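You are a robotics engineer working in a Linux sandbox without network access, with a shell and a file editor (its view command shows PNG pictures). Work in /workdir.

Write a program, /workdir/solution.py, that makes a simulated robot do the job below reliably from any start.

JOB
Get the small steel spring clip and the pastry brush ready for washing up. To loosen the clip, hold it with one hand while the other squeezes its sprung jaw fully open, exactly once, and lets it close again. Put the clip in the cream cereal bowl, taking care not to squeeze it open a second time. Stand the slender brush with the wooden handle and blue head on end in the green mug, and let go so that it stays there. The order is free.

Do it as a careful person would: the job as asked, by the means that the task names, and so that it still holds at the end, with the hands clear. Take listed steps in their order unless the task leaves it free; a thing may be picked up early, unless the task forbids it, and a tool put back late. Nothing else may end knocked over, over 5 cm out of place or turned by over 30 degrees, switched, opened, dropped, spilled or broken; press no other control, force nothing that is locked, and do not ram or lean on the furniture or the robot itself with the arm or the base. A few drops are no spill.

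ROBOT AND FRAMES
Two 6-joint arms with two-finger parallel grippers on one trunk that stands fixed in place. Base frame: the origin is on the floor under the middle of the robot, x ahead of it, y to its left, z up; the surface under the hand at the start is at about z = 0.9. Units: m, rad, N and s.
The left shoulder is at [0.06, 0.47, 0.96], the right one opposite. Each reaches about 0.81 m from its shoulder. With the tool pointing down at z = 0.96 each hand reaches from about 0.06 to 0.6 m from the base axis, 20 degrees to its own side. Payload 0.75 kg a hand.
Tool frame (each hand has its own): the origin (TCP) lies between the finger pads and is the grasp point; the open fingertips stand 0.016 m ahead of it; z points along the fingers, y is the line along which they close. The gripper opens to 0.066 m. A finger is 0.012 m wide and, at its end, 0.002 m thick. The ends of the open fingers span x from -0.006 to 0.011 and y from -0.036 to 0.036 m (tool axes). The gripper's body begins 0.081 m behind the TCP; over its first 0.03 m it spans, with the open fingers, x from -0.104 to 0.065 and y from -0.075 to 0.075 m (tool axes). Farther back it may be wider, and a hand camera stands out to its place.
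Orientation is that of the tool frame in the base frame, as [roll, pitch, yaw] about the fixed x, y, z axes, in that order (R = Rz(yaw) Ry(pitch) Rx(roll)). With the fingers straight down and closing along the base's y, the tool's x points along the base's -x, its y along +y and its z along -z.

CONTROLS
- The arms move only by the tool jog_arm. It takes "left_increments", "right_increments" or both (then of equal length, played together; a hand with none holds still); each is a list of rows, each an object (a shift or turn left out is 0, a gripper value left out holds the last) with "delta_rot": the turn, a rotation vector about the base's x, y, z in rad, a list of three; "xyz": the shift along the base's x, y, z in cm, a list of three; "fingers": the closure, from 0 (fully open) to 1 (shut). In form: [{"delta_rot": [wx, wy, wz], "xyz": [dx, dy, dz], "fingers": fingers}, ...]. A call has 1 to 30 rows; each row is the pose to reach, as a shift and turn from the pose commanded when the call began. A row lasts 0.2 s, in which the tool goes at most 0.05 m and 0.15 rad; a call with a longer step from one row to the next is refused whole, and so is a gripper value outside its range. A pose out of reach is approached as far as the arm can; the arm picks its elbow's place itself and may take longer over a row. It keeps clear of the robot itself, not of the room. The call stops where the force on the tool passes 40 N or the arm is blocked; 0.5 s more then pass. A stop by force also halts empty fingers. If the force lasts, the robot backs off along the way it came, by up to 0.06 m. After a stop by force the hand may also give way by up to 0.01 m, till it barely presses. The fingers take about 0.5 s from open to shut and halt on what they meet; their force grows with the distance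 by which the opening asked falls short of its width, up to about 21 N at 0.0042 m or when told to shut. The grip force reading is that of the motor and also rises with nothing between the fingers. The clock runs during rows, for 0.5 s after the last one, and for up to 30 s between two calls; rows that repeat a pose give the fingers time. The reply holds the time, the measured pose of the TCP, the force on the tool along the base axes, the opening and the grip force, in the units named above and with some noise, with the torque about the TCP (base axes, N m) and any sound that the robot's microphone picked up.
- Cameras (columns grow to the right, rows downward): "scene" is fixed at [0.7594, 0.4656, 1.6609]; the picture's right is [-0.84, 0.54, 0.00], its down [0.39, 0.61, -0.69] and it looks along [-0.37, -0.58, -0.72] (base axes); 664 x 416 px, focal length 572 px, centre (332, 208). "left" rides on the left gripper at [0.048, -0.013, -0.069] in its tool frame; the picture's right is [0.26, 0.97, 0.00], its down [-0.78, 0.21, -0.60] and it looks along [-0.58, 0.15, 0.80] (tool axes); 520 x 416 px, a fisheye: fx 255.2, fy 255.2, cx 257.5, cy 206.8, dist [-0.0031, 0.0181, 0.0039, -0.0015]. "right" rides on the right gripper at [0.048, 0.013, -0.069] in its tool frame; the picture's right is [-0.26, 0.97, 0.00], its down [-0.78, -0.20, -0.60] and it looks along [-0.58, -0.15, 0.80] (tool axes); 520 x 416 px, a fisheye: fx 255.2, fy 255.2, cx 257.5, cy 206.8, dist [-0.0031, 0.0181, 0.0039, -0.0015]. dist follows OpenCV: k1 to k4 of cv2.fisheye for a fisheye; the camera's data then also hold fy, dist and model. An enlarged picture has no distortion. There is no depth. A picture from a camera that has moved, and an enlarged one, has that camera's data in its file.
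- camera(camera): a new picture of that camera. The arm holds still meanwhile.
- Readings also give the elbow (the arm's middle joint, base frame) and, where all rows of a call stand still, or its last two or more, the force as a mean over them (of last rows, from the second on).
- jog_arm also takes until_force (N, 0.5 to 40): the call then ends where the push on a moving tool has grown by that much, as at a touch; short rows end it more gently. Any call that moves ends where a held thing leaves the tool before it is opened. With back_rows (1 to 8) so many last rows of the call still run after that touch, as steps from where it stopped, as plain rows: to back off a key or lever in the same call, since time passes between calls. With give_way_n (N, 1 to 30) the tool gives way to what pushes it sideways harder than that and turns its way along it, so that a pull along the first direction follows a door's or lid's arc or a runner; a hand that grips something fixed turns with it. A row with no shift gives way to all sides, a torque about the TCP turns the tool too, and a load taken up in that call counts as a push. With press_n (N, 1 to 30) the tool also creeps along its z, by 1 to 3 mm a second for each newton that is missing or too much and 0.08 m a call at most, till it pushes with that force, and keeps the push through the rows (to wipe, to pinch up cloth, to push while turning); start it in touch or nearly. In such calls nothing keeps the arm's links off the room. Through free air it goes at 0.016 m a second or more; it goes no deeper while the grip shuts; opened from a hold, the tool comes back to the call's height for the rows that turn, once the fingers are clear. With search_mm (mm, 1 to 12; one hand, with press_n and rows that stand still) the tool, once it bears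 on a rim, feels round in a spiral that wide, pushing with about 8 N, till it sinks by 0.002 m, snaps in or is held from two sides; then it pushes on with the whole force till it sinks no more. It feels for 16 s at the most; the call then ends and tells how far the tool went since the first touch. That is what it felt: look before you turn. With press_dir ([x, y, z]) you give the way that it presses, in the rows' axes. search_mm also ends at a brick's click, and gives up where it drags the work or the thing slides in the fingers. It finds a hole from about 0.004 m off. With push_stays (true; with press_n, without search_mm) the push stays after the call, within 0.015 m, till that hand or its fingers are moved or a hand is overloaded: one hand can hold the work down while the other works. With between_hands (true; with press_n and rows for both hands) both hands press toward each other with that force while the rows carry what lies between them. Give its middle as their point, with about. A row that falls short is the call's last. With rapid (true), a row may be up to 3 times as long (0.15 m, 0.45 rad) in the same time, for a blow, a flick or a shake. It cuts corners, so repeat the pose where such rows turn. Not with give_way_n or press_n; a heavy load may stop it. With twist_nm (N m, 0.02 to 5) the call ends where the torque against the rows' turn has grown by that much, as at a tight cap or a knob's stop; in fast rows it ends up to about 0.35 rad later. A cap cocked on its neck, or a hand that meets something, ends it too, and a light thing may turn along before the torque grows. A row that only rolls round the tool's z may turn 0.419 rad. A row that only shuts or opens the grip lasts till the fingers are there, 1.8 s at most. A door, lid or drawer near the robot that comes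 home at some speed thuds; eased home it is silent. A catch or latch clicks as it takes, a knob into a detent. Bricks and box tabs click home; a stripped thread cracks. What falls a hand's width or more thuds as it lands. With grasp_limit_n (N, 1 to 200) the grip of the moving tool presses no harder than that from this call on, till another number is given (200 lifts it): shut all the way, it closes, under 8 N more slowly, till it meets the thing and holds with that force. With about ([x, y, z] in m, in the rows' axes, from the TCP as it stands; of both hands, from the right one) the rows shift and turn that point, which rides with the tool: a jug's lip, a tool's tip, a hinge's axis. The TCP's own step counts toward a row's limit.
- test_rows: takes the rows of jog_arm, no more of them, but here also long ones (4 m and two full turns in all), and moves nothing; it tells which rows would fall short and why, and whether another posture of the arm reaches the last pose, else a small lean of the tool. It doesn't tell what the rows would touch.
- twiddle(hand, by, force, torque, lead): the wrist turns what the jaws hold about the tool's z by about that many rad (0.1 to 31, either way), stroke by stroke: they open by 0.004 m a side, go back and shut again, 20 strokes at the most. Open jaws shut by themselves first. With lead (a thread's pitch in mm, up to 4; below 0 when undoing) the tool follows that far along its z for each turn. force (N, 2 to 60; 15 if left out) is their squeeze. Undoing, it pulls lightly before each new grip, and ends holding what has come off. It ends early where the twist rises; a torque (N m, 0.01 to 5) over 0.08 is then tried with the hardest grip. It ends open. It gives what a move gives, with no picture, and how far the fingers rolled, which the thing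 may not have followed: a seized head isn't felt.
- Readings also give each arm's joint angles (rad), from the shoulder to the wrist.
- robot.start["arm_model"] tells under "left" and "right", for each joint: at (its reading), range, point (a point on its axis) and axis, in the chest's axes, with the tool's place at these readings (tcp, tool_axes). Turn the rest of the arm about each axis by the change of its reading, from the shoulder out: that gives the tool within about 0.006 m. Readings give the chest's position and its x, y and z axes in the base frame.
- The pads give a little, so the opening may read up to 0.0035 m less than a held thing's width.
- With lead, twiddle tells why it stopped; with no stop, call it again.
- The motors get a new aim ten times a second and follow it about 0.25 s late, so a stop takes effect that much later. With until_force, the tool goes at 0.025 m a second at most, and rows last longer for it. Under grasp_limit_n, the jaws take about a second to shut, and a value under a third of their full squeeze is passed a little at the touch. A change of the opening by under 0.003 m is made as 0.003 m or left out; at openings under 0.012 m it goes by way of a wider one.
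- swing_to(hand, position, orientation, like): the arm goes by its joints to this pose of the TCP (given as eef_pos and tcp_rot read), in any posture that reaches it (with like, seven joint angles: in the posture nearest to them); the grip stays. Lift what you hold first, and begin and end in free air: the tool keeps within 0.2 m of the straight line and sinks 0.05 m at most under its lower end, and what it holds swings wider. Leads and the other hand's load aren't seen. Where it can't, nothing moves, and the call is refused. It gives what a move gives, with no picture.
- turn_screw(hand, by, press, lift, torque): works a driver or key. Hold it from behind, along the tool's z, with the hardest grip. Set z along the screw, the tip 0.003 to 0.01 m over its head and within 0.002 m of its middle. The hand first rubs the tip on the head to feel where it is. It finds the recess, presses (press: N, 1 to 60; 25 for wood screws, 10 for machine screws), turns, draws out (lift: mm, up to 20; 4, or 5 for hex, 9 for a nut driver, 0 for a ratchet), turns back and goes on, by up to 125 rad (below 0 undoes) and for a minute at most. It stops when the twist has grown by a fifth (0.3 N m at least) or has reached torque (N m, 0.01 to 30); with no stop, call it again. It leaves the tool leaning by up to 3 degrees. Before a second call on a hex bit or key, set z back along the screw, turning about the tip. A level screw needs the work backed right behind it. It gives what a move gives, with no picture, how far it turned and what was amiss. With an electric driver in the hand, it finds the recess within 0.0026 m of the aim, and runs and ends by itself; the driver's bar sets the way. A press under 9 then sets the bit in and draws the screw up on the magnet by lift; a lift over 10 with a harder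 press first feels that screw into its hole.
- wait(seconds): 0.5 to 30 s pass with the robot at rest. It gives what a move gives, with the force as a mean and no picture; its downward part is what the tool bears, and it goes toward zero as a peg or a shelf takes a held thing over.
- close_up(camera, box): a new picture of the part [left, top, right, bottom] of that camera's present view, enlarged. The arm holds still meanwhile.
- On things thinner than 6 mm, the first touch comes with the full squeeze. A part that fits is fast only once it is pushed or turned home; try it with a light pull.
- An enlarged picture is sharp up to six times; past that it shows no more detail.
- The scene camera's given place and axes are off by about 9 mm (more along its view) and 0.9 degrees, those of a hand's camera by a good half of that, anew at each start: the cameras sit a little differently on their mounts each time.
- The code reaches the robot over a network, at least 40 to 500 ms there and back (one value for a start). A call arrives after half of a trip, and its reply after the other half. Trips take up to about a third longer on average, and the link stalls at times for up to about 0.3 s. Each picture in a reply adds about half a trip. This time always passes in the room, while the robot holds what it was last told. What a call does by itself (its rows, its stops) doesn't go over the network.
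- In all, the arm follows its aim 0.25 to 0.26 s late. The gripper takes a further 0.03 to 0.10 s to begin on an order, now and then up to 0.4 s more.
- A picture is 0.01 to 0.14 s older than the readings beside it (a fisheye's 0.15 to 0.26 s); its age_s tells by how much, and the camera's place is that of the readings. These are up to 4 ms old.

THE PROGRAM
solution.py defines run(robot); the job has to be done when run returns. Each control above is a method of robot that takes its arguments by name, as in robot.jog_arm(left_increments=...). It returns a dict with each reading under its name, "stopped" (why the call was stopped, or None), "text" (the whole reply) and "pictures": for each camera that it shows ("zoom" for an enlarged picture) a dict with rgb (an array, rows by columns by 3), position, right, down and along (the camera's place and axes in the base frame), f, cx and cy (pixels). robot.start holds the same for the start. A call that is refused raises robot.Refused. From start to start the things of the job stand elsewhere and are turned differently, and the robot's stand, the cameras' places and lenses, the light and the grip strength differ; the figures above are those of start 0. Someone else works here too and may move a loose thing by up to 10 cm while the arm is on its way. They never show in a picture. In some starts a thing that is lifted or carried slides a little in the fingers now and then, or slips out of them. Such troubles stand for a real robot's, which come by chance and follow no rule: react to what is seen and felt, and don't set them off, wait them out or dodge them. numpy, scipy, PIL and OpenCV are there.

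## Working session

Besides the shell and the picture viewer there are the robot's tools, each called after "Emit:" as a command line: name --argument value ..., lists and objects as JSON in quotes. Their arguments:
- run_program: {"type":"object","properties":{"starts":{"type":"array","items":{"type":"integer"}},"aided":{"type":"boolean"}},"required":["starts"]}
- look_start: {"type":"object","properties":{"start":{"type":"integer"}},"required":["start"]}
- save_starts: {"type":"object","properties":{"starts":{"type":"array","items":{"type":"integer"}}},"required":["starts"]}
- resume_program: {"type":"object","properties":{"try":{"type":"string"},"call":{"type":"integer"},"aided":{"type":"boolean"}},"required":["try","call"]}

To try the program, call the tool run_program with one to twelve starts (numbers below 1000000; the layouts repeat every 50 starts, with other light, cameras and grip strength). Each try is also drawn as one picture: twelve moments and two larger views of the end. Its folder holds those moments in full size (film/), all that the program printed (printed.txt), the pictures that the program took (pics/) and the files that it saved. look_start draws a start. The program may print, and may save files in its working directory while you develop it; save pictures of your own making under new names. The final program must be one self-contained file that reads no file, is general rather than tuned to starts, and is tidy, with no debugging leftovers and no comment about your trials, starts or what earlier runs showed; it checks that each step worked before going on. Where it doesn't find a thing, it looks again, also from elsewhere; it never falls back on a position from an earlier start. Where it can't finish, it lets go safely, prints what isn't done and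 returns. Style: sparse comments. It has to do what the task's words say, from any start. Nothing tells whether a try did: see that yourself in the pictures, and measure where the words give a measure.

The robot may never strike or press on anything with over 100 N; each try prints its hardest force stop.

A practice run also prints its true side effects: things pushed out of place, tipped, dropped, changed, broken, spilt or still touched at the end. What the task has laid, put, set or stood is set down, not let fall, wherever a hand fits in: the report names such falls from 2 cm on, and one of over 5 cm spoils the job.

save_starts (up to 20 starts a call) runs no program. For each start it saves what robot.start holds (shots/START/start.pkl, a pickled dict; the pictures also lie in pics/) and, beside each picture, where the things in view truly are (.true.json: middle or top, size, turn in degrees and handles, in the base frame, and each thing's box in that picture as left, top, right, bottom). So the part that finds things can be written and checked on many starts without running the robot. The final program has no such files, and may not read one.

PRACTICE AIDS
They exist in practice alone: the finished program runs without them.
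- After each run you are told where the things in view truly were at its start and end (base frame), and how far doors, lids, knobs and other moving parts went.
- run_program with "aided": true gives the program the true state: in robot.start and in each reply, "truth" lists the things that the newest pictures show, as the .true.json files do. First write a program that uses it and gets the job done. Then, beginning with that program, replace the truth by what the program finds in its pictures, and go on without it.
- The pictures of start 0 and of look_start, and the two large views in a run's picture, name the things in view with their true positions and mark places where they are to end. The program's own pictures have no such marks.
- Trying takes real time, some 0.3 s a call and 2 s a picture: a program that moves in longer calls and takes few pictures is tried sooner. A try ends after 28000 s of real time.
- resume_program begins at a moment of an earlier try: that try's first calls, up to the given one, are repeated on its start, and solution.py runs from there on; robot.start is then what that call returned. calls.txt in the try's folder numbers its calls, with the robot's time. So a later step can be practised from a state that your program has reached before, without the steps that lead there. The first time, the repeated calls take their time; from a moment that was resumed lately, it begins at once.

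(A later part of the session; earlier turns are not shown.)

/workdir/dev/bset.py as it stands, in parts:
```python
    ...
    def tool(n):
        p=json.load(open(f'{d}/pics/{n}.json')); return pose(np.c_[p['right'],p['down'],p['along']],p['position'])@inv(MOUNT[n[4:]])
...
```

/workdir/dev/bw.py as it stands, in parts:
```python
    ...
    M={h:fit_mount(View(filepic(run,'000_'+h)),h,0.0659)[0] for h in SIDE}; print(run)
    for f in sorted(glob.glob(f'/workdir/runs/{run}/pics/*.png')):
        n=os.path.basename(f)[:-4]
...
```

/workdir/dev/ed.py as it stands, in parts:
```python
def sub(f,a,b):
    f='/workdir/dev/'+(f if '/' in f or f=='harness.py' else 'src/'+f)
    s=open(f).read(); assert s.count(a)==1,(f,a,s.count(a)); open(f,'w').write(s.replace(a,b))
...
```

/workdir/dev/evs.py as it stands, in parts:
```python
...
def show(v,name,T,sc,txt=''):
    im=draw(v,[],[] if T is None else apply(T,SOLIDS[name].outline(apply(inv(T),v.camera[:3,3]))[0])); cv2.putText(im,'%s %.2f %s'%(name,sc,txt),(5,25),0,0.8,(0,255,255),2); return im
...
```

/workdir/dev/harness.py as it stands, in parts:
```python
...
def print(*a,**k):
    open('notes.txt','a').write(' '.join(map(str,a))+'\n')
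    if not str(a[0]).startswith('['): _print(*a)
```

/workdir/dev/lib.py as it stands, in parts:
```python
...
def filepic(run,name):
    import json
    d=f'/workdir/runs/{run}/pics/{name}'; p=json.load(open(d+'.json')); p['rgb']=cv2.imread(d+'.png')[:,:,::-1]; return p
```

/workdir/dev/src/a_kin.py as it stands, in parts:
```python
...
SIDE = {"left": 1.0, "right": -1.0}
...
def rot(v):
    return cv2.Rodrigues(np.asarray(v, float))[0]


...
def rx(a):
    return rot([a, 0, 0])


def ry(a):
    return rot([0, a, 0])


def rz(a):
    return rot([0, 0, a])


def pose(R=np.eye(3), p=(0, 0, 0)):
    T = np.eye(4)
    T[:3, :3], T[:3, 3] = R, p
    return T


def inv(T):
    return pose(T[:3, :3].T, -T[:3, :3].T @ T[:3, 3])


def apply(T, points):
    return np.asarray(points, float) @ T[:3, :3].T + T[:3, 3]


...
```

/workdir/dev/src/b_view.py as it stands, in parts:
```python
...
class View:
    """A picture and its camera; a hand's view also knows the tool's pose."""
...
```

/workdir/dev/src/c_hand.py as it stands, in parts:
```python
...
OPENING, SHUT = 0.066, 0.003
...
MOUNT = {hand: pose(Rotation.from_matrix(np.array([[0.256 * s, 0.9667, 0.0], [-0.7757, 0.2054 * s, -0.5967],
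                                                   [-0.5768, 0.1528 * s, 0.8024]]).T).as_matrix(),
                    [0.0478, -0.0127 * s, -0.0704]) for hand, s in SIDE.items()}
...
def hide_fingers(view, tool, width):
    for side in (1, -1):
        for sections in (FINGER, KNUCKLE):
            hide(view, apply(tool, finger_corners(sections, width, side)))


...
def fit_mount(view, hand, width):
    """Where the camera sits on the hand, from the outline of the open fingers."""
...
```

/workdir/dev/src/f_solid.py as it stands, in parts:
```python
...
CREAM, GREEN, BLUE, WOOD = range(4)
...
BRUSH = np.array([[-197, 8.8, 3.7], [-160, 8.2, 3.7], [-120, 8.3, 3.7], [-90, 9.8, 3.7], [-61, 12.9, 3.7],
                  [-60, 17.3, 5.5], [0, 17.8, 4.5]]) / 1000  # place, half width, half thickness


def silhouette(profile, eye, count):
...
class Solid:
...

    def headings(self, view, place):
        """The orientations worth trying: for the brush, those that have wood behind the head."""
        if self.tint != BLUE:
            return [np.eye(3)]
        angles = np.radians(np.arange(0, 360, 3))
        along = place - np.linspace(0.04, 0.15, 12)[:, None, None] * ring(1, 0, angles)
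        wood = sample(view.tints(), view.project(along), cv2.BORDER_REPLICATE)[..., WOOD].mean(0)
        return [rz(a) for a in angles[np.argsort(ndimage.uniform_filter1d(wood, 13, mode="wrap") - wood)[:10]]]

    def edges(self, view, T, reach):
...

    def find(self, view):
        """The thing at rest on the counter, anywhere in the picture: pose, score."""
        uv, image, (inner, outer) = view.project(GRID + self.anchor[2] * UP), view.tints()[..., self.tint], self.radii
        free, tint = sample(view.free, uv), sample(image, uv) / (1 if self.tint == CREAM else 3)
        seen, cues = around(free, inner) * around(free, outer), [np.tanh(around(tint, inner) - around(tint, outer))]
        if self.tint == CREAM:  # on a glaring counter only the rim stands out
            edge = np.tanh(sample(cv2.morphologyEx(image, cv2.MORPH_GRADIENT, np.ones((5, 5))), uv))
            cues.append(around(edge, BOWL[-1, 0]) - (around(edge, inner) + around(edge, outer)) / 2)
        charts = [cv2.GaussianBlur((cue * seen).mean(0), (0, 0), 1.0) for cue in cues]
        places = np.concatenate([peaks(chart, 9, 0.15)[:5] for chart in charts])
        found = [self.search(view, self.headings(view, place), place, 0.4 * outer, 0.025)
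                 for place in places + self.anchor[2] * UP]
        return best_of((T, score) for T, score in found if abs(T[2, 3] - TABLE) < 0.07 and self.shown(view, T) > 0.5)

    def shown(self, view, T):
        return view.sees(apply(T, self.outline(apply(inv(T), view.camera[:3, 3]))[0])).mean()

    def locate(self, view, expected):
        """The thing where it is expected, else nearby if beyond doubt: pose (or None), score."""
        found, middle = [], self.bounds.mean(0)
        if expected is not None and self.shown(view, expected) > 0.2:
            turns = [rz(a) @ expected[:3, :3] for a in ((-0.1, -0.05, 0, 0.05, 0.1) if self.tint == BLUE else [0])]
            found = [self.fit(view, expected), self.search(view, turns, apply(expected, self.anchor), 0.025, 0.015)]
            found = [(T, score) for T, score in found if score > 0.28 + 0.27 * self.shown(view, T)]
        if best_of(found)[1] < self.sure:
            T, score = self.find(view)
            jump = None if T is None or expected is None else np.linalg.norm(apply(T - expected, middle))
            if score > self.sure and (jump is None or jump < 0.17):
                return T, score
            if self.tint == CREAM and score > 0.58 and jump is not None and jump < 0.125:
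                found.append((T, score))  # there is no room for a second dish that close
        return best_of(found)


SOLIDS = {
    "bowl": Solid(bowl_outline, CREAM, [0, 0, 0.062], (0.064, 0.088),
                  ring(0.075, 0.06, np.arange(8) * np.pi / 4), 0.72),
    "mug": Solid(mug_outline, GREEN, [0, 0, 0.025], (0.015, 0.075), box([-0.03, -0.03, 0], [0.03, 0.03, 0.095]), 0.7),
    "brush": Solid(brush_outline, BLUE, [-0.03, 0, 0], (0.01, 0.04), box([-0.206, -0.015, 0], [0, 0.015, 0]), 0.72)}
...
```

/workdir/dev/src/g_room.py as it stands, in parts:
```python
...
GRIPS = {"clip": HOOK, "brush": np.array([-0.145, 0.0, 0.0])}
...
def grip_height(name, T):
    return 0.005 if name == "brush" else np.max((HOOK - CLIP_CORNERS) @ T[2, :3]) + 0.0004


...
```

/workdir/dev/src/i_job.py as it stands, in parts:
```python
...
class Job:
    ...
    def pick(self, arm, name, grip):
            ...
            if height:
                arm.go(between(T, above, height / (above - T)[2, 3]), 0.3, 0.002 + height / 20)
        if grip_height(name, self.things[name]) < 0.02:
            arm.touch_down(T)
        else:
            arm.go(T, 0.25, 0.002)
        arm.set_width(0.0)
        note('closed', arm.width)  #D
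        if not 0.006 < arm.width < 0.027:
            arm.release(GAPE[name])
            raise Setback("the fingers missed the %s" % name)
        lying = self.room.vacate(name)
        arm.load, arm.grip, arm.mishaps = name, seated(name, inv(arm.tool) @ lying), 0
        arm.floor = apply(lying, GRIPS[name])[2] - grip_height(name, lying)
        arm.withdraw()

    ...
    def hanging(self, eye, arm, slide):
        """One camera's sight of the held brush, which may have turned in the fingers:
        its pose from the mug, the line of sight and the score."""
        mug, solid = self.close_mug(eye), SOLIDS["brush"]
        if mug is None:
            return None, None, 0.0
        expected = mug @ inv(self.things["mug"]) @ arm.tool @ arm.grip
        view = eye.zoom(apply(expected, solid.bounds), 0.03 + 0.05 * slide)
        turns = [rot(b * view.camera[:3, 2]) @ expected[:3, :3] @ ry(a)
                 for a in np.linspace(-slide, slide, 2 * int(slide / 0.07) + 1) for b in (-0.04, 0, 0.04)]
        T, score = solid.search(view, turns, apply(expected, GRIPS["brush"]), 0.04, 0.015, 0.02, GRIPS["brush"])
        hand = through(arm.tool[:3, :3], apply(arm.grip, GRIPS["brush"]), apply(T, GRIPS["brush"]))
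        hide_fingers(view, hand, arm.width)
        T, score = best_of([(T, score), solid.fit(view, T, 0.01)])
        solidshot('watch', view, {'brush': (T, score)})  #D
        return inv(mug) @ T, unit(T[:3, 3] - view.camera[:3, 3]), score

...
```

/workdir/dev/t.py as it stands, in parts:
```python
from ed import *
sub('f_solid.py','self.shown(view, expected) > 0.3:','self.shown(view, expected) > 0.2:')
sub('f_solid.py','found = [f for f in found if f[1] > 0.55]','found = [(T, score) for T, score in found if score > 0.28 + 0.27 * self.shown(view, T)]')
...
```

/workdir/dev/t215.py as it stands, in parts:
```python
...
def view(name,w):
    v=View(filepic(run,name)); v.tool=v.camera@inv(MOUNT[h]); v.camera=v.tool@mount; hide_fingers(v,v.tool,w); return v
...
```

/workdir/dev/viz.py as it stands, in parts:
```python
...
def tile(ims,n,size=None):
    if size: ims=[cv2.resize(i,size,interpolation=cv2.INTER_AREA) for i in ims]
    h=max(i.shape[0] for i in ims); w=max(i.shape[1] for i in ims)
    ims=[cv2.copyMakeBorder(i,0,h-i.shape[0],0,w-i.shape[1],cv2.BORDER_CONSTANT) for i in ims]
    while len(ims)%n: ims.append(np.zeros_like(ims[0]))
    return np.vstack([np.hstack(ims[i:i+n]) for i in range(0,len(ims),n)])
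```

View /workdir/dev/v.png

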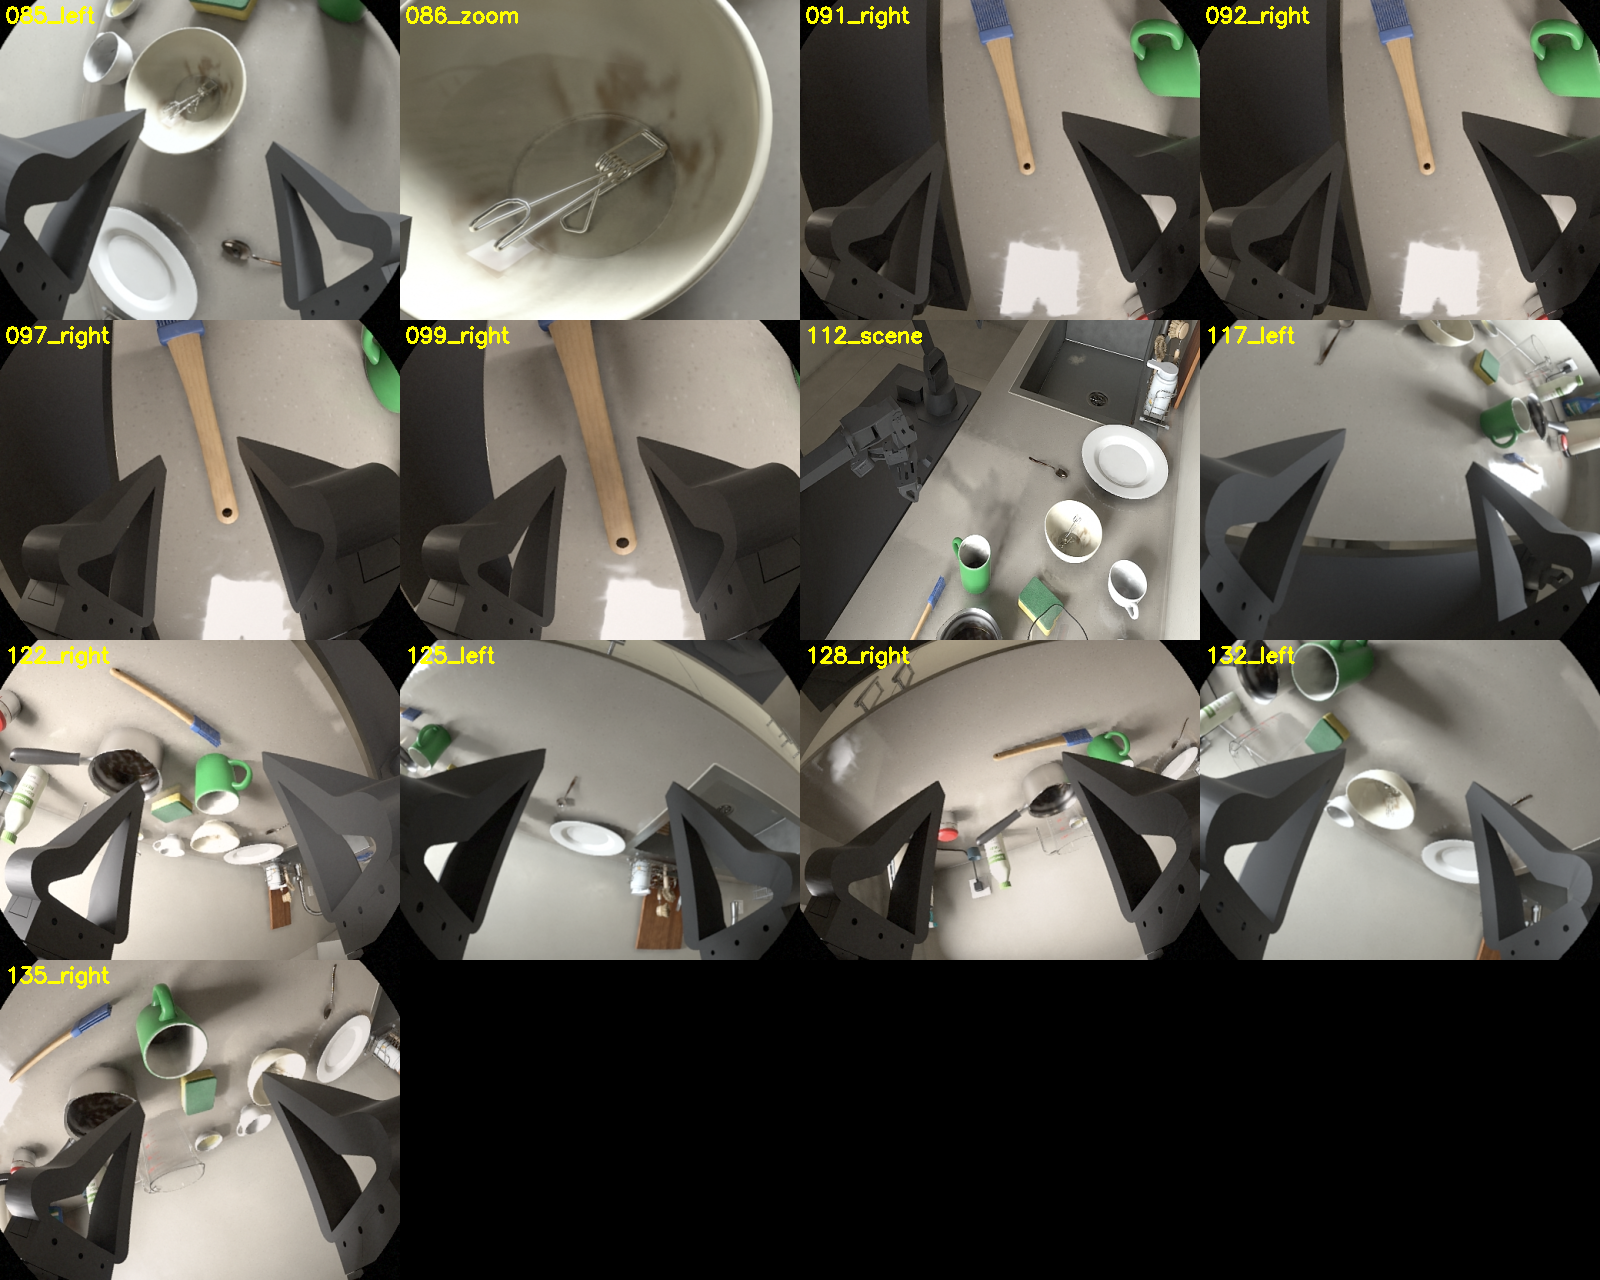

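```bash
cd /workdir/dev; cat src/h_plan.py; sed -n 1,38p src/d_arm.py; sed -n 99,141p src/d_arm.py; grep -n 'RESTS\|^SHUT\|^GAPE\|SHUT' src/*.py
```

```text
# ---------------------------------------------------------------- planning

GAPE = {"clip": 0.030, "brush": 0.040}  # the fingers' opening around each thing
CLIP_MIDDLE = np.array([0.016, 0.0, 0.012])
MUG_FLOOR, OVER_MUG = 0.015, 0.125


def short(value, wanted):
    return max(0.0, wanted - value)


def strain(q):
    """How awkward a posture is."""
    return 0.1 * abs(q[3]) + short(q[4], 0.6) + short(q[2], 0.8) + short(2.8, abs(q[5])) + short(2.0, q[4])


def bearing(arm, place):
    return heading(place - arm.kin.shoulder)


def hover(arm, T, load=None, spare=0.6):
    """A pose above the crockery with a straight way down to T, or None."""
    parts = placed(T, hand_spheres(0.04) if load is None else np.r_[hand_spheres(0.04), load])
    rise = max(0.02, 0.006 - headroom(parts))
    for slant in (0.0, 0.25, 0.5, 0.75):
        above = shifted(T, rise * (UP - slant * rz(bearing(arm, T[:3, 3]))[:, 0]))
        if arm.kin.inverse(above, spare) is not None and arm.line(T, above, spare, 0.05):
            return above
    return None


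def route(room, arm, goal):
    """Joint waypoints that keep above the crockery and clear of the other arm, or None."""
    other = arm.other.spheres(arm.other.q)

    def margins(q):
        parts = arm.spheres(q)
        return np.array([headroom(parts), apart(parts, other), room.clearance(parts), 0.8 - parts[:, 0].max(),
                         parts[-1, 0] - 0.3 if arm.load else 1.0])

    def clear(a, b):
        steps = RANDOM.permutation(np.linspace(a, b, int(np.abs(b - a).max() / 0.08) + 3)[1:])
        return all(arm.kin.allows(q, -0.3) and np.all(margins(q) > needed) for q in steps)

    wanted, slack = [0.025, 0.06, 0.04, 0.0, 0.02], [0.004, 0.005, 0.004, 0.01, 0.02]
    needed = np.min([wanted, margins(arm.q), margins(goal)], 0) - slack
    if clear(arm.q, goal):
        return [goal]
    for spread in np.linspace(0.05, 1.0, 400):
        shares = np.sort(np.array([[0.25], [0.75]]) + spread * RANDOM.normal(0, 0.4, (2, 6)), 0).clip(0, 1)
        noise = RANDOM.normal([0, -0.3, 0, 0, 0, 0], [0.3, 0.3, 0.4, 0.2, 0.4, 0.1], (2, 6))
        path = [arm.q, *(arm.q + shares * (goal - arm.q) + spread * noise), goal]
        if all(clear(a, b) for a, b in zip(path, path[1:])):
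            return path[1:]
    return None


def plan_view(arm, points, distance, dip, swing=0.0, postures=()):
    """A pose whose camera has these points in view, looking down by about dip and across the arm by about swing.
    It leaves room for further postures of the other arm."""
    target, other = points.mean(0), np.concatenate([arm.other.spheres(q) for q in [arm.other.q, *postures]])
    window, aside = arm.window(), 0.5 * bool(arm.load)

    def tool(x):
        sight = arm.mount[:3, :3] @ unit([aside * np.sign(x[4]), -0.35 - 0.3 * aside, 1])
        F = rz(bearing(arm, target) + x[0]) @ ry(np.pi / 2 + x[1]) @ rz(x[2])
        R = F @ rot(np.arccos(sight[2]) * unit(np.cross(sight, UP)))
        return through(R, arm.mount[:3, 3], target - x[3] * F[:, 2])

    def cost(x):
        T = tool(x)
        q = arm.kin.inverse(T)
        if q is None:
            return np.inf
        parts = arm.spheres(q)
        if headroom(parts) < 0.005 or apart(parts, other) < 0.06:
            return np.inf
        return (3 * (1 - window.sees(apply(inv(T), points)).mean()) + 0.5 * abs(x[0] - swing) + abs(x[1] - dip)
                + 5 * abs(x[3] - distance) + 0.5 * strain(q) + 0.1 * np.abs(q - arm.q).max())

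    low, high = [-1.3, max(0.15, dip - 0.7), -3, 0.8 * distance, -1], [1.3, dip + 0.4, 3, 1.8 * distance, 1]
    x, _ = cheapest(cost, low, high, 500)
    return None if x is None else tool(x)


def grasp_pose(name, lying, pitch, roll=0.0, yaw=0.0, along=0.0, flipped=False):
    """The fingertips at the counter around a thing, so far along from its grip and pitched toward its jaw or head."""
    R = rz(heading(lying[:3, :3] @ STEMS[name]) + yaw) @ rx(roll) @ ry(np.pi + pitch) @ rz(np.pi * flipped)
    depth = (min(grip_height(name, lying), 0.009) - 0.005 * abs(R[2, 0]) - 0.008 * abs(R[2, 1])) / -R[2, 2]
    return through(R, TIP - [0, 0, depth + 0.002 * (name == "brush")], apply(lying, GRIPS[name] + [along, 0, 0]))


def grasp_cost(room, arm, name, T, spare=1.3):
    q = arm.kin.inverse(T, spare)
    above = None if q is None else hover(arm, T, spare=spare / 2)
    if above is None:
        return np.inf
    parts = arm.spheres(q, GAPE[name])
    bulky = parts[parts[:, 3] > 0.012]
    clearance = min(room.clearance(parts + np.r_[s * (above - T)[:3, 3], 0], [name]) for s in (0, 0.25, 0.5))
    if clearance < 0.007 * (spare - 1) or np.min(bulky[:, 2] - bulky[:, 3]) < TABLE + 0.022:
        return np.inf
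    return 0.5 * strain(q) + 60 * short(clearance, 0.018) + 15 * room.risk(parts)


def plan_clip_grasp(room, arm, makeshift=False):
    """The tool's pose on the hook, leaning away from the lever (or None), and its cost.
    A makeshift grasp only serves to move the clip, and may be on the coil."""
    lying = room.things["clip"]

    def tool(x):
        along = -HOOK[0] if makeshift and x[3] > 0 and lying[2, 2] > 0.7 else -0.0075 * abs(lying[2, 1])
        return grasp_pose("clip", lying, *x[:3], along, makeshift and x[4] > 0)

    def cost(x):
        return grasp_cost(room, arm, "clip", tool(x), spare) + np.abs(x[:3] - [pitch, 0, 0]) @ [1, 2, 2.5]

    pitch, roll, yaw, spare = (0.0, 0.4, 0.35, 0.8) if makeshift else (0.4, 0.25, 0.2, 1.3)
    x, least = cheapest(cost, [-0.6 if makeshift else 0.12, -roll, -yaw, -1, -1], [0.62, roll, yaw, 1, 1])
    return (None if x is None else tool(x)), least


def plan_drop(room, arm, grip):
    """The pose that holds the clip as low in the bowl as the hand allows, or None, and its cost.
    Its free end is aimed a little too deep, since it swings in the fingers when it comes to rest on the bowl."""
    bowl, load = room.things["bowl"][:3, 3], placed(grip, BODIES["clip"])
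    window, rim, least = arm.window(), bowl + ring(*BOWL[-1], np.arange(40) * np.pi / 20), [np.inf]

    def tool(x):
        R = rz(bearing(arm, bowl)) @ rx(x[0]) @ ry(np.pi - x[1]) @ rz(x[2])
        return through(R, apply(grip, CLIP_MIDDLE), bowl + x[3:])

    def cost(x):
        T = tool(x)
        q = arm.kin.inverse(T)
        if q is None:
            return np.inf
        parts, clip, upward = arm.spheres(q, 0.026), placed(shifted(T, 0.007 * UP), load), (T @ grip)[2]
        air = room.clearance(clip, ["clip"])
        value = (100 * x[5] + 20 * np.hypot(x[3], x[4]) + 0.4 * strain(q) + 8 * room.risk(parts)
                 + 2 * short(max(abs(upward[1]), upward[2]), 0.3)  # so that it doesn't stand on its lever
                 + 300 * short(0.062, np.linalg.norm(clip[:, :2] - bowl[:2], axis=1).max())
                 + 80 * air + 600 * short(air, 0.004) + 600 * short(room.clearance(parts, ["clip"]), 0.007))
        if value < least[0]:
            above = hover(arm, T, load, 0.4)
            if above is None or min(room.clearance(np.r_[parts, clip] + np.r_[s * (above - T)[:3, 3], 0], ["clip"])
                                    - 0.001 - 0.01 * s for s in (0, 0.15, 0.3, 0.5)) < 0:
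                return np.inf
            value += 3 * short(window.sees(apply(inv(above), rim)).mean(), 0.5)
            least[0] = min(least[0], value)
        return value

    found = []
    for _ in range(3):
        least[0] = np.inf
        found.append(cheapest(cost, [-0.7, -0.4, -3.1, -0.035, -0.035, 0.014], [0.7, 1.35, 3.1, 0.035, 0.035, 0.062],
                              500, 500))
    x, value = min(found, key=lambda f: f[1])
    return (None if x is None else tool(x)), value


def pinch(share, side, slack=0.0):
    """The squeezing hand in the clip's frame, one pad on the lever's tip and one under the stem, and its opening."""
    slope = np.radians(8.5 + 24 * (1 - share))
    across, along = np.array([-np.sin(slope), 0, np.cos(slope)]), np.array([np.cos(slope), 0, np.sin(slope)])
    stem, tip = np.array([0.036, -0.001, 0.0093]), ry(share * JAW_TRAVEL) @ (CLIP_LEVER[3] - COIL) + COIL
    width = (tip - stem) @ across + WIRE
    y, z = side * across, np.cos(0.26) * np.array([0, side, 0]) + np.sin(0.26) * along
    middle = stem - 0.0087 * along + (width / 2 + slack) * across
    return through(np.c_[np.cross(y, z), y, z], TIP - [0, 0, 0.014], middle), width


def pinch_room(grip, side):
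    """The distance that the squeezing hand keeps from the holding one."""
    holding = placed(inv(grip), hand_spheres(0.012))
    return min(apart(holding, placed(T, hand_spheres(round(width + extra, 3))))
               for (T, width), extra in ((pinch(0, side), 0.014), (pinch(0.5, side), 0), (pinch(1, side), 0)))


def plan_meeting(room, holder):
    """Where to hold the clip for the other hand, and the side that hand comes from; or None."""
    squeezer, found = holder.other, []

    def clip(x):
        R = rz(bearing(holder, x[3:]) + x[0]) @ ry(np.pi - x[1]) @ rz(x[2])
        return pose(R @ holder.grip[:3, :3], x[3:])

    for side in (1, -1):
        if pinch_room(holder.grip, side) < 0.002 or holder.grip[0, 0] > 0:  # cramped, or hidden from the holding hand
            continue
        pinches = [pinch(0, side)[0] @ pose(p=[0, 0, -0.08]), pinch(0, side)[0], pinch(1, side)[0]]

        def cost(x):
            C = clip(x)
            held = holder.kin.inverse(C @ inv(holder.grip))
            qs = [None] if held is None else [squeezer.kin.inverse(C @ T, 3) for T in pinches]
            if any(q is None for q in qs) or np.ptp(qs, axis=0).max() > 1.0:
                return np.inf
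            if min(headroom(holder.spheres(held)), *[headroom(squeezer.spheres(q, 0.06)) - 0.01 for q in qs]) < 0:
                return np.inf
            return (0.5 * strain(held) + max(map(strain, qs)) + 2 * short(2.5, np.abs(qs)[:, 5].max()) + 4 * x[5]
                    + 8 * short(room.read(room.space, x[3:]), 0.1) + 0.05 * np.abs(held - holder.q).max())

        x, value = cheapest(cost, [-1.5, -0.5, -3.1, 0.3, -0.2, 1.02], [1.5, 1.5, 3.1, 0.45, 0.2, 1.2], 1500, 300)
        if x is not None:
            found.append((value, clip(x), side))
    return min(found, key=lambda f: f[0])[1:] if found else None


def plan_lay(room, arm, name, grip, takers):
    """A pose that lays a held thing on bare counter, where one of these arms can take it well; or None."""
    body, rest = BODIES[name], at_rest(name, pose(ry(np.pi)) @ grip)

    def lying(x):
        return through(rz(x[2]) @ rest[:3, :3], GRIPS[name], np.r_[x[:2], arm.floor + grip_height(name, rest)])

    def tool(x):
        T = lying(x) @ inv(grip)
        T = pose(rot(max(0, x[3]) * np.cross(UP, T[:3, 2])) @ T[:3, :3], T[:3, 3])
        parts = placed(T, np.r_[hand_spheres(GAPE[name]), placed(grip, body)])
        return shifted(T, short(np.min(parts[:, 2] - parts[:, 3]), arm.floor - 0.003) * UP)

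    def prospect(taker, T):
        """A leaning grasp must be possible, and an upright one with reach to spare should be."""
        value = grasp_cost(room, taker, name, grasp_pose(name, T, 0.4))
        if value < np.inf:
            stretch = short(0.5, np.linalg.norm(apply(T, GRIPS[name]) - taker.kin.shoulder))
            value += min(0.6 + 8 * stretch, 0.3 * grasp_cost(room, taker, name, grasp_pose(name, T, 0.0), 2.5))
        return value

    def cost(x):
        T = lying(x)
        value = (60 * short(room.read(room.space, placed(T, body)).min(), 0.05) + 3 * max(0, x[3])
                 + 60 * short(room.clearance(placed(T, body)), 0.05) + grasp_cost(room, arm, name, tool(x)))
        if takers and value < np.inf:
            value += min(prospect(taker, T) for taker in takers)
        return value

    aside = 0.2 if takers and arm not in takers else 0.4  # both arms reach only the middle
    x, _ = cheapest(cost, [0.3, -aside, -np.pi, -1], [0.5, aside, np.pi, 1], 1200, 400)
    return None if x is None else tool(x)


def stand_pose(room, arm, grip, swing, lean, height):
    """The tool's pose with the brush's end on the mug's axis and its handle leaning away from the hand."""
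    mug = room.things["mug"][:3, 3]
    down = grip[:3, 0]
    ahead = unit(UP - down[2] * down)
    R = rz(bearing(arm, mug) + swing) @ ry(lean) @ np.array([ahead, np.cross(-down, ahead), -down])
    return through(R, grip[:3, 3], mug + height * UP)


def stand_cost(room, arm, grip, swing, lean):
    low = stand_pose(room, arm, grip, swing, lean, MUG_FLOOR)
    high, back = shifted(low, (OVER_MUG - MUG_FLOOR) * UP), low @ pose(p=[0, 0, -0.07])
    qs = [arm.kin.inverse(T, 1.6) for T in (low, high, back)]
    if any(q is None for q in qs) or np.ptp(qs, axis=0).max() > 1.2:
        return np.inf
    parts = arm.spheres(qs[0], 0.045)
    clearance = room.clearance(parts, ["brush"])
    if clearance < 0.004 or np.min(parts[:, 2] - parts[:, 3]) < TABLE + 0.02:
        return np.inf
    return max(map(strain, qs)) + 60 * short(clearance, 0.025) + 25 * room.risk(parts) + 0.1 * abs(swing) - lean


def plan_stand(room, arm, grip):
    """The swing and lean with which to stand the brush in the mug, or None."""
    return cheapest(lambda x: stand_cost(room, arm, grip, *x), [-1.4, 0.08], [1.4, 0.24], 150, 60)[0]


def plan_brush_grasp(room, arm, makeshift=False):
    """The tool's pose on the handle, or None, and the cost of that grasp and of standing the brush with it."""
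    lying = room.things["brush"]

    def tool(x):
        return grasp_pose("brush", lying, *x[:4], x[4] > 0)

    def cost(x):
        value = grasp_cost(room, arm, "brush", tool(x)) + np.abs(x[:4] - liked) @ [0.7, 3, 4, 15] + 0.4 * (x[4] > 0)
        return value if makeshift or value == np.inf else value + stand_cost(room, arm, inv(tool(x)) @ lying, x[5], 0.2)

    liked, along = ([0.2, 0, 0, 0.03], [-0.035, 0.065]) if makeshift else ([0.4, 0, 0, 0], [-0.008, 0.008])
    x, least = cheapest(cost, [-0.5, -0.2, -0.1, along[0], -1, -1.4], [0.6, 0.2, 0.1, along[1], 1, 1.4], 700, 300)
    return (None if x is None else tool(x)), least


# -------------------------------------------------------------------- arms

PLAY = np.array([0.004, 0.028, 0.010, 0.005, 0.004, 0.004])  # the command that friction swallows at a reversal, rad


class Arm:
    def __init__(self, robot, hand):
        self.robot, self.hand = robot, hand
        self.kin = Kinematics(robot.start["arm_model"][hand], np.array(robot.start["chest position"]))
        self.read(robot.start)
        self.command, self.play, self.lag, self.way = self.q.copy(), PLAY.copy(), np.zeros(6), np.zeros(6)
        self.other = None
        self.load, self.grip = None, None  # what is held, and its pose in the tool frame
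        self.mishaps = 0  # setbacks since the load was taken
        self.way_out = None  # a pose in free air, while the hand is close to something
        self.floor = TABLE  # the counter's height, as this hand last saw it
        self.mount, self.mount_match, self.skew_doubt = MOUNT[hand], 0.4, 0.07 ** 2 * np.eye(2)
        self.lens = View(robot.start["pictures"][hand])
        self.calibrate(robot.start["pictures"][hand])

    @property
    def tool(self):
        return self.kin.forward(self.q)

    def read(self, reply):
        self.q = np.array(reply[self.hand + "_joint angles"])[[0, 1, 3, 4, 5, 6]]
        self.width = reply[self.hand + "_gripper_width"]

    def spheres(self, q, width=None):
        """The hand and the arm at these joints; without a width, as they are and with the load."""
        T, (elbow, wrist, _) = self.kin.forward(q), self.kin.links(q)
        links = np.r_[np.linspace(wrist, elbow, 8), [(elbow + self.kin.shoulder) / 2 + 0.05 * UP]]
        parts = [placed(T, hand_spheres(round(width or self.width, 3))), np.c_[links, np.full(len(links), 0.04)]]
        if self.load and width is None:
            parts.append(placed(T @ self.grip, BODIES[self.load]))
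        return np.concatenate(parts)
                return None
            path.append(q)
        return path[1:]

    def check_load(self):
        if self.load and self.width < SHUT:
            lost, self.load = self.load, None
            raise Setback("the %s has left the %s hand" % (lost, self.hand))

    def move(self, plan, speed, insist=False):
        """Follows the path that plan() gives. Goes on after a stop if told to, or if the load only stirred."""
        for _ in range(5):
            path = plan()
            if path is None:
                raise Setback("the %s arm has no way to its next pose" % self.hand)
            stopped = self.follow(path, speed)
            self.check_load()
            if not stopped:
                return
            if not insist and "held thing" not in stopped:
                break
            speed *= 0.7
        raise Setback("the %s arm was stopped: %s" % (self.hand, stopped))

    def go(self, T, speed=0.4, within=1.0, trims=3, insist=False):
        """Moves along a straight line and trims what is left."""
        resting = self.other.tool
        for _ in range(1 + trims):
            self.move(lambda: self.line(self.tool, T, -0.3), speed, insist)
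            if not insist and gap(self.other.tool, resting)[0] > 0.006:
                raise Setback("the hands touch each other")
            if gap(self.tool, T)[0] < within:
                break
        note('go', self.hand, 1e3 * (self.tool - T)[:3, 3])  #D
        if gap(self.tool, T)[0] > 0.02:
            raise Setback("the %s hand did not get where it was sent" % self.hand)

    def withdraw(self):
        """Returns to free air, also if the friction of a stretched arm sets off a stop."""
        if self.way_out is not None:
            way_out, self.way_out = self.way_out, None
            self.go(way_out, within=0.012, insist=True)

src/c_hand.py:5:OPENING, SHUT = 0.066, 0.003
src/d_arm.py:104:        if self.load and self.width < SHUT:
src/e_clip.py:17:RESTS = [np.eye(3), rx(1.511), rx(-1.611), ry(-0.864) @ rx(2.94)]  # lever up, on either side, and on the lever
src/e_clip.py:172:    turns = np.array([rz(a) @ rest for rest in RESTS + [ry(0.17)] for a in np.radians(np.arange(0, 360, 4))])
src/g_room.py:30:        rests = RESTS if name == "clip" else [np.eye(3), rx(np.pi)]
src/h_plan.py:5:GAPE = {"clip": 0.030, "brush": 0.040}  # the fingers' opening around each thing
src/i_job.py:502:                    if not arm.load and arm.width < SHUT:
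```

```bash
cd /workdir/dev; cat harness.py; cat ed.py; cat evs.py; sed -n 179,260p src/d_arm.py
```

```text
# ===== development harness
import pickle as _pk, time as _tm, traceback as _tb
_LOG=[]; _NOTES=[]; _T=[0.0]
def note(*a):
    with np.printoptions(precision=3,suppress=True,linewidth=200): print('[%d %.0fs]'%(len(_LOG),_T[0]),*[round(float(x),4) if isinstance(x,(float,np.floating)) else x for x in a])
def shot(tag,view,lines=(),text=''):
    im=(255*(view.rgb[:,:,::-1]/255.)**0.7).astype(np.uint8).copy()
    e=cv2.morphologyEx((view.free>0.5).astype(np.uint8),cv2.MORPH_GRADIENT,np.ones((2,2)))>0; im[e]=(160,90,0)
    for L in lines: cv2.polylines(im,[np.clip(view.project(np.array(L))*16,-1e6,1e6).astype(np.int32)],False,(0,0,255),1,cv2.LINE_AA,4)
    cv2.putText(im,'%d %s %s'%(len(_LOG),tag,text),(4,20),0,0.65,(0,255,255),2); _NOTES.append(0)
    cv2.imwrite('dbg_%03d_%03d_%s.jpg'%(len(_NOTES),len(_LOG),tag),im)
def clipshot(tag,view,T,score,opened=0.0):
    shot(tag,view,[] if T is None else [apply(T,CLIP_BODY),apply(T,(CLIP_LEVER-COIL)@ry(opened).T+COIL)],'%.2f'%score)
def solidshot(tag,view,found):
    L=[]; txt=''
    for n,(T,sc) in found.items():
        txt+='%s %.2f '%(n[:2],sc)
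        if T is not None: L+=[[p-1.5*a/view.scale(p),p+1.5*a/view.scale(p)] for p in apply(T,SOLIDS[n].outline(apply(inv(T),view.camera[:3,3]))[0]) for a in view.camera[:3,:2].T]
    shot(tag,view,L,txt)
def brush_truth():
    b,m=TRUE('oil brush'),TRUE('used mug')
    if b and m:
        c=np.array(m['centre'])-0.018*rz(np.radians(m['yaw']))[:,0]; c[2]=0.9
        return 'TRUE tip',1e3*(b['centre']+0.103*unit(np.array(b['centre'])-b['handles'][0])-c),b['tilt'],b['foot_top_z']
def TRUE(name):
    for n,k,r in _LOG[::-1]+[(0,0,_START[0])]:
        for t in r.get('truth') or []:
            if t['name']==name: return t
_START=[None]
class _Proxy:
    def __init__(s,r): s._r=r; s.start=r.start; s.Refused=r.Refused; _START[0]=r.start
    def __getattr__(s,n):
        def f(**k):
            r=getattr(s._r,n)(**k); _T[0]=r.get('time',_T[0])
            _LOG.append((n,k,{a:({c:{x:(y if x!='rgb' else cv2.imencode('.png',y)[1]) for x,y in p.items()} for c,p in b.items()} if a=='pictures' else b) for a,b in r.items()}))
            if r.get('stopped'): note('STOPPED',r['stopped'])
            for a in r:
                if 'sound' in a or 'heard' in a: note('SOUND',a,r[a])
            return r
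        return f
_run=run
def run(robot):
    t0=_tm.process_time()
    try: _run(_Proxy(robot))
    except Exception: _tb.print_exc(file=__import__('sys').stdout)
    _pk.dump((robot.start,_LOG),open('log.pkl','wb')); note('cpu',_tm.process_time()-t0)
_print=print; _out=[]
def print(*a,**k):
    open('notes.txt','a').write(' '.join(map(str,a))+'\n')
    if not str(a[0]).startswith('['): _print(*a)
def sub(f,a,b):
    f='/workdir/dev/'+(f if '/' in f or f=='harness.py' else 'src/'+f)
    s=open(f).read(); assert s.count(a)==1,(f,a,s.count(a)); open(f,'w').write(s.replace(a,b))
def block(f,a,b,new):
    f='/workdir/dev/src/'+f; s=open(f).read(); assert s.count(a)==1,(f,a,s.count(a)); i=s.index(a); j=len(s) if b is None else s.index(b,i+1); open(f,'w').write(s[:i]+new+s[j:])
from lib import *
def tposes(tr):
    o={}
    if tr.get('used cereal bowl'): o['bowl']=pose(p=[*tr['used cereal bowl']['centre'][:2],0.9])
    if tr.get('used mug'): m=tr['used mug']; c=np.array(m['centre'])-0.018*rz(np.radians(m['yaw']))[:,0]; o['mug']=pose(p=[c[0],c[1],0.9])
    if tr.get('oil brush'): b=tr['oil brush']; R=rz(np.radians(b['yaw'])); o['brush']=pose(R,b['centre']+0.103*R[:,0])
    return o
def show(v,name,T,sc,txt=''):
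    im=draw(v,[],[] if T is None else apply(T,SOLIDS[name].outline(apply(inv(T),v.camera[:3,3]))[0])); cv2.putText(im,'%s %.2f %s'%(name,sc,txt),(5,25),0,0.8,(0,255,255),2); return im
if __name__=='__main__':
    name=sys.argv[1]; ims=[]
    for s in (1,3,10,14,21):
        V,tr=views(f'008_start{s}'); P=tposes(tr)
        for tag,v in V:
            if name in tag or tag=='wide':
                t0=time.time(); T,sc=SOLIDS[name].find(v); c=SOLIDS[name].bounds.mean(0)
                print(s,tag,'%.2f'%sc,None if T is None else (1e3*(apply(T,c)-apply(P[name],c)),np.degrees(rotvec(T[:3,:3]@P[name][:3,:3].T))),'%.1fs'%(time.time()-t0))
                ims.append(show(v,name,T,sc,str(s)))
    cv2.imwrite('v.png',tile([cv2.resize(i[:,max(0,i.shape[1]//2-260):][:,:520],None,fx=0.62,fy=0.62,interpolation=cv2.INTER_AREA) for i in ims],6))
        return view

    def view_of(self, picture):
        view = View(picture)
        read = view.camera @ inv(MOUNT[self.hand])
        view.tool = pose(self.kin.skew @ read[:3, :3], read[:3, 3])
        view.camera = view.tool @ self.mount
        hide_fingers(view, view.tool, self.width)
        return view

    def look(self):
        picture = self.robot.camera(camera=self.hand)["pictures"][self.hand]
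        self.calibrate(picture)
        return self.view_of(picture)

    def zoom(self, points, margin):
        part = frame(self.lens, points, margin, self.tool @ self.mount)
        return self.view_of(self.robot.close_up(camera=self.hand, box=part)["pictures"]["zoom"])

    def level(self, view, found):
        """Learns the hand's skew from things that stand on the counter; returns the correction for this view."""
        rows, values = [], []
        for name, T in found.items():
            middle = SOLIDS[name].bounds.mean(0)
            place, doubt = apply(T, middle), max(1.0, 700 / view.scale(T[:3, 3])) ** 2
            rows.append(np.cross(place - view.tool[:3, 3], UP)[:2] / (0.014 * doubt))
            values.append((TABLE + max(middle[2], 0.005) - place[2]) / (0.014 * doubt))
            if name != "brush":
                rows += list(np.eye(2) / (0.02 * doubt))
                values += list(np.cross(T[:3, 2], UP)[:2] / (0.02 * doubt))
        if not rows:
            return np.eye(4)
        rows = np.array(rows)
        self.skew_doubt = np.linalg.inv(np.linalg.inv(self.skew_doubt + 0.008 ** 2 * np.eye(2)) + rows.T @ rows)
        turn = rot(np.r_[self.skew_doubt @ rows.T @ values, 0])
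        self.kin.skew = turn @ self.kin.skew
        correction = through(turn, view.tool[:3, 3], view.tool[:3, 3])
        view.tool, view.camera = correction @ view.tool, correction @ view.camera
        return correction


class SceneCamera:
    def __init__(self, robot):
        self.robot, self.lens = robot, View(robot.start["pictures"]["scene"])

    def view_of(self, picture):
        view = View(picture)
        view.camera = self.lens.camera
        return view

    def look(self):
        return self.view_of(self.robot.camera(camera="scene")["pictures"]["scene"])

    def zoom(self, points, margin):
        part = frame(self.lens, points, margin)
        return self.view_of(self.robot.close_up(camera="scene", box=part)["pictures"]["zoom"])
```

```bash
cd /workdir/dev; export OMP_NUM_THREADS=1 OPENBLAS_NUM_THREADS=1; cp -r src src_bak7; cat > e1.py <<'E'
from ed import *
sub('f_solid.py','''  # place, half width, half thickness
''','''  # place, half width, half thickness
FLAT, ON_EDGE = np.eye(3), ry(-0.06) @ rx(np.pi / 2)  # how the brush can lie
''')
sub('f_solid.py','''    def headings(self, view, place):''','''    def headings(self, view, place, rest):''')
sub('f_solid.py','''        return [rz(a) for a in angles[np.argsort(ndimage.uniform_filter1d(wood, 13, mode="wrap") - wood)[:10]]]
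''','''        order = np.argsort(ndimage.uniform_filter1d(wood, 13, mode="wrap") - wood)
        return [rz(a) @ rest for a in angles[order[:10]]]
''')
sub('f_solid.py','''    def find(self, view):''','''    def find(self, view, rest=FLAT):''')
sub('f_solid.py','''self.headings(view, place), place''','''self.headings(view, place, rest), place''')
sub('f_solid.py','''            T, score = self.find(view)
''','''            T, score = self.find(view)
            if self.tint == BLUE and score < self.sure:
                T, score = self.find(view, ON_EDGE)
''')
sub('g_room.py','''    return 0.005 if name == "brush" else np.max''','''    return 0.005 + 0.007 * abs(T[2, 1]) if name == "brush" else np.max''')
sub('g_room.py','''[np.eye(3), rx(np.pi)]''','''[rest @ rx(a) for rest in (FLAT, ON_EDGE) for a in (0, np.pi)]''')
sub('i_job.py','''        if not 0.006 < arm.width < 0.027:''','''        if not (0.006 if name == "clip" else SHUT) < arm.width < 0.027:''')
sub('i_job.py','''rot(b * view.camera[:3, 2]) @ expected[:3, :3] @ ry(a)''','''rot(b * view.camera[:3, 2]) @ rot(a * arm.tool[:3, 1]) @ expected[:3, :3]''')
E
python e1.py; cat > te.py <<'E'
from evs import *
import os
run='030_start448816'; S=SOLIDS['brush']; ims=[]
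M={h:fit_mount(View(filepic(run,'000_'+h)),h,0.0659)[0] for h in SIDE}
R=rz(np.radians(88))@ON_EDGE; B=pose(R,np.array([0.42,-0.221,0.915])+0.103*R[:,0])
for f in sorted(glob.glob(f'/workdir/runs/{run}/pics/*.png')):
    n=os.path.basename(f)[:-4]; h=n[4:]
    if not 112<=int(n[:3])<=218 or h=='zoom': continue
    v=View(filepic(run,n))
    if h!='scene': v.tool=v.camera@inv(MOUNT[h]); v.camera=v.tool@M[h]; hide_fingers(v,v.tool,0.066)
    vis=S.shown(v,B)
    if vis<0.4: continue
    r=[S.find(v,x) for x in (FLAT,ON_EDGE)]+[S.locate(v,B)]
    print(n,'vis %.2f'%vis,*['| %.2f %s'%(s,None if T is None else np.round(1e3*apply(T-B,GRIPS['brush']))) for T,s in r])
    if h!='left': ims.append(cv2.resize(show(v,'brush',*r[1],n),(400,320),interpolation=cv2.INTER_AREA))
cv2.imwrite('v.png',tile(ims[:16],4))
E
python te.py
```

```text
112_scene vis 0.60 | 0.45 [-26.   7. -27.] | 0.56 [-20.  -3.  -6.] | 0.47 [-20.  -4.  -4.]
117_left vis 1.00 | 0.44 [  19. -110.  -27.] | 0.75 [  7. -57.  -6.] | 0.73 [ -0. -30.   8.]
122_right vis 1.00 | 0.47 [-13.  -3.   8.] | 0.99 [-11.  -3.   4.] | 0.99 [-11.  -3.   4.]
128_right vis 0.94 | 0.69 [-15.  -6.  -1.] | 0.88 [-11.  -6.  -6.] | 0.88 [-11.  -6.  -6.]
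135_right vis 1.00 | 0.38 [  6. -17. -39.] | 0.96 [-4. -6.  2.] | 0.96 [-4. -6.  2.]
139_left vis 1.00 | 0.21 [284. 981. -17.] | 0.15 [243. 729.  -4.] | 0.00 None
142_right vis 0.86 | 0.44 [-17.  78. -50.] | 0.89 [ -2. -28.  37.] | 0.88 [ -2. -30.  38.]
147_scene vis 0.60 | 0.35 [-24.   6. -24.] | 0.56 [-19.  -4.  -5.] | 0.56 [-18.  -5.  -2.]
149_left vis 1.00 | 0.31 [318. 186. -25.] | 0.20 [308. 182. -31.] | 0.64 [ 14. -16.   0.]
152_right vis 1.00 | 0.43 [-11.  -2.   5.] | 0.95 [-11.  -2.   5.] | 0.97 [-11.  -2.   5.]
159_right vis 0.98 | 0.70 [-14.  -7.  -1.] | 0.84 [-11.  -7.  -6.] | 0.84 [-11.  -7.  -6.]
161_right vis 0.89 | 0.40 [ -4.  27. -59.] | 0.90 [-2. -3.  6.] | 0.90 [-2. -3.  6.]
162_right vis 0.89 | 0.32 [ -5.  23. -68.] | 0.68 [-3.  0. -1.] | 0.70 [-3.  0. -1.]
163_scene vis 0.60 | 0.35 [-25.   7. -25.] | 0.53 [-20.  -3.  -6.] | 0.60 [-18.  -5.  -3.]
165_right vis 1.00 | 0.54 [ 28.  25. -62.] | 0.97 [-7.  0.  4.] | 0.97 [-7.  0.  4.]
171_right vis 1.00 | 0.56 [ 22.  26. -62.] | 0.99 [-11.  -2.   5.] | 0.99 [-11.  -2.   5.]
178_right vis 0.97 | 0.69 [-15.  -7.  -1.] | 0.83 [-11.  -7.  -6.] | 0.83 [-11.  -7.  -6.]
185_right vis 1.00 | 0.37 [ -1. -15.  -9.] | 0.95 [-3. -6.  2.] | 0.95 [-3. -6.  2.]
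188_left vis 1.00 | 0.17 [241. 729.  -4.] | 0.14 [244. 728.  -5.] | 0.00 None
191_right vis 0.43 | 0.36 [ 488. -155.  -25.] | 0.44 [ 494. -160.  -24.] | 0.77 [  5. -22.  57.]
195_left vis 0.55 | 0.17 [328. 198. -24.] | 0.16 [338. 181. -48.] | 0.92 [ 26. -43. -16.]
196_scene vis 0.60 | 0.46 [-26.   7. -26.] | 0.56 [-19.  -4.  -4.] | 0.56 [-18.  -5.  -2.]
199_right vis 1.00 | 0.54 [ 21.  21. -55.] | 0.99 [-10.  -1.   3.] | 0.99 [-9. -1.  3.]
205_right vis 1.00 | 0.47 [-13.  -1.   8.] | 0.99 [-10.  -2.   4.] | 0.99 [-11.  -2.   5.]
212_right vis 0.95 | 0.73 [-16.  -7.   1.] | 0.83 [-12.  -7.  -5.] | 0.83 [-11.  -7.  -5.]
214_right vis 0.89 | 0.41 [ -5.  21. -67.] | 0.78 [-3.  0. -2.] | 0.77 [-3.  0. -2.]
215_right vis 0.89 | 0.35 [ -6.  21. -69.] | 0.86 [-3. -3.  6.] | 0.86 [-3. -3.  6.]
216_scene vis 0.60 | 0.35 [-25.   7. -26.] | 0.52 [-21.  -3.  -7.] | 0.52 [-19.  -5.  -3.]
218_right vis 1.00 | 0.43 [ 22.  13. -58.] | 0.92 [-6. -6. -3.] | 0.92 [-6. -6. -3.]
```

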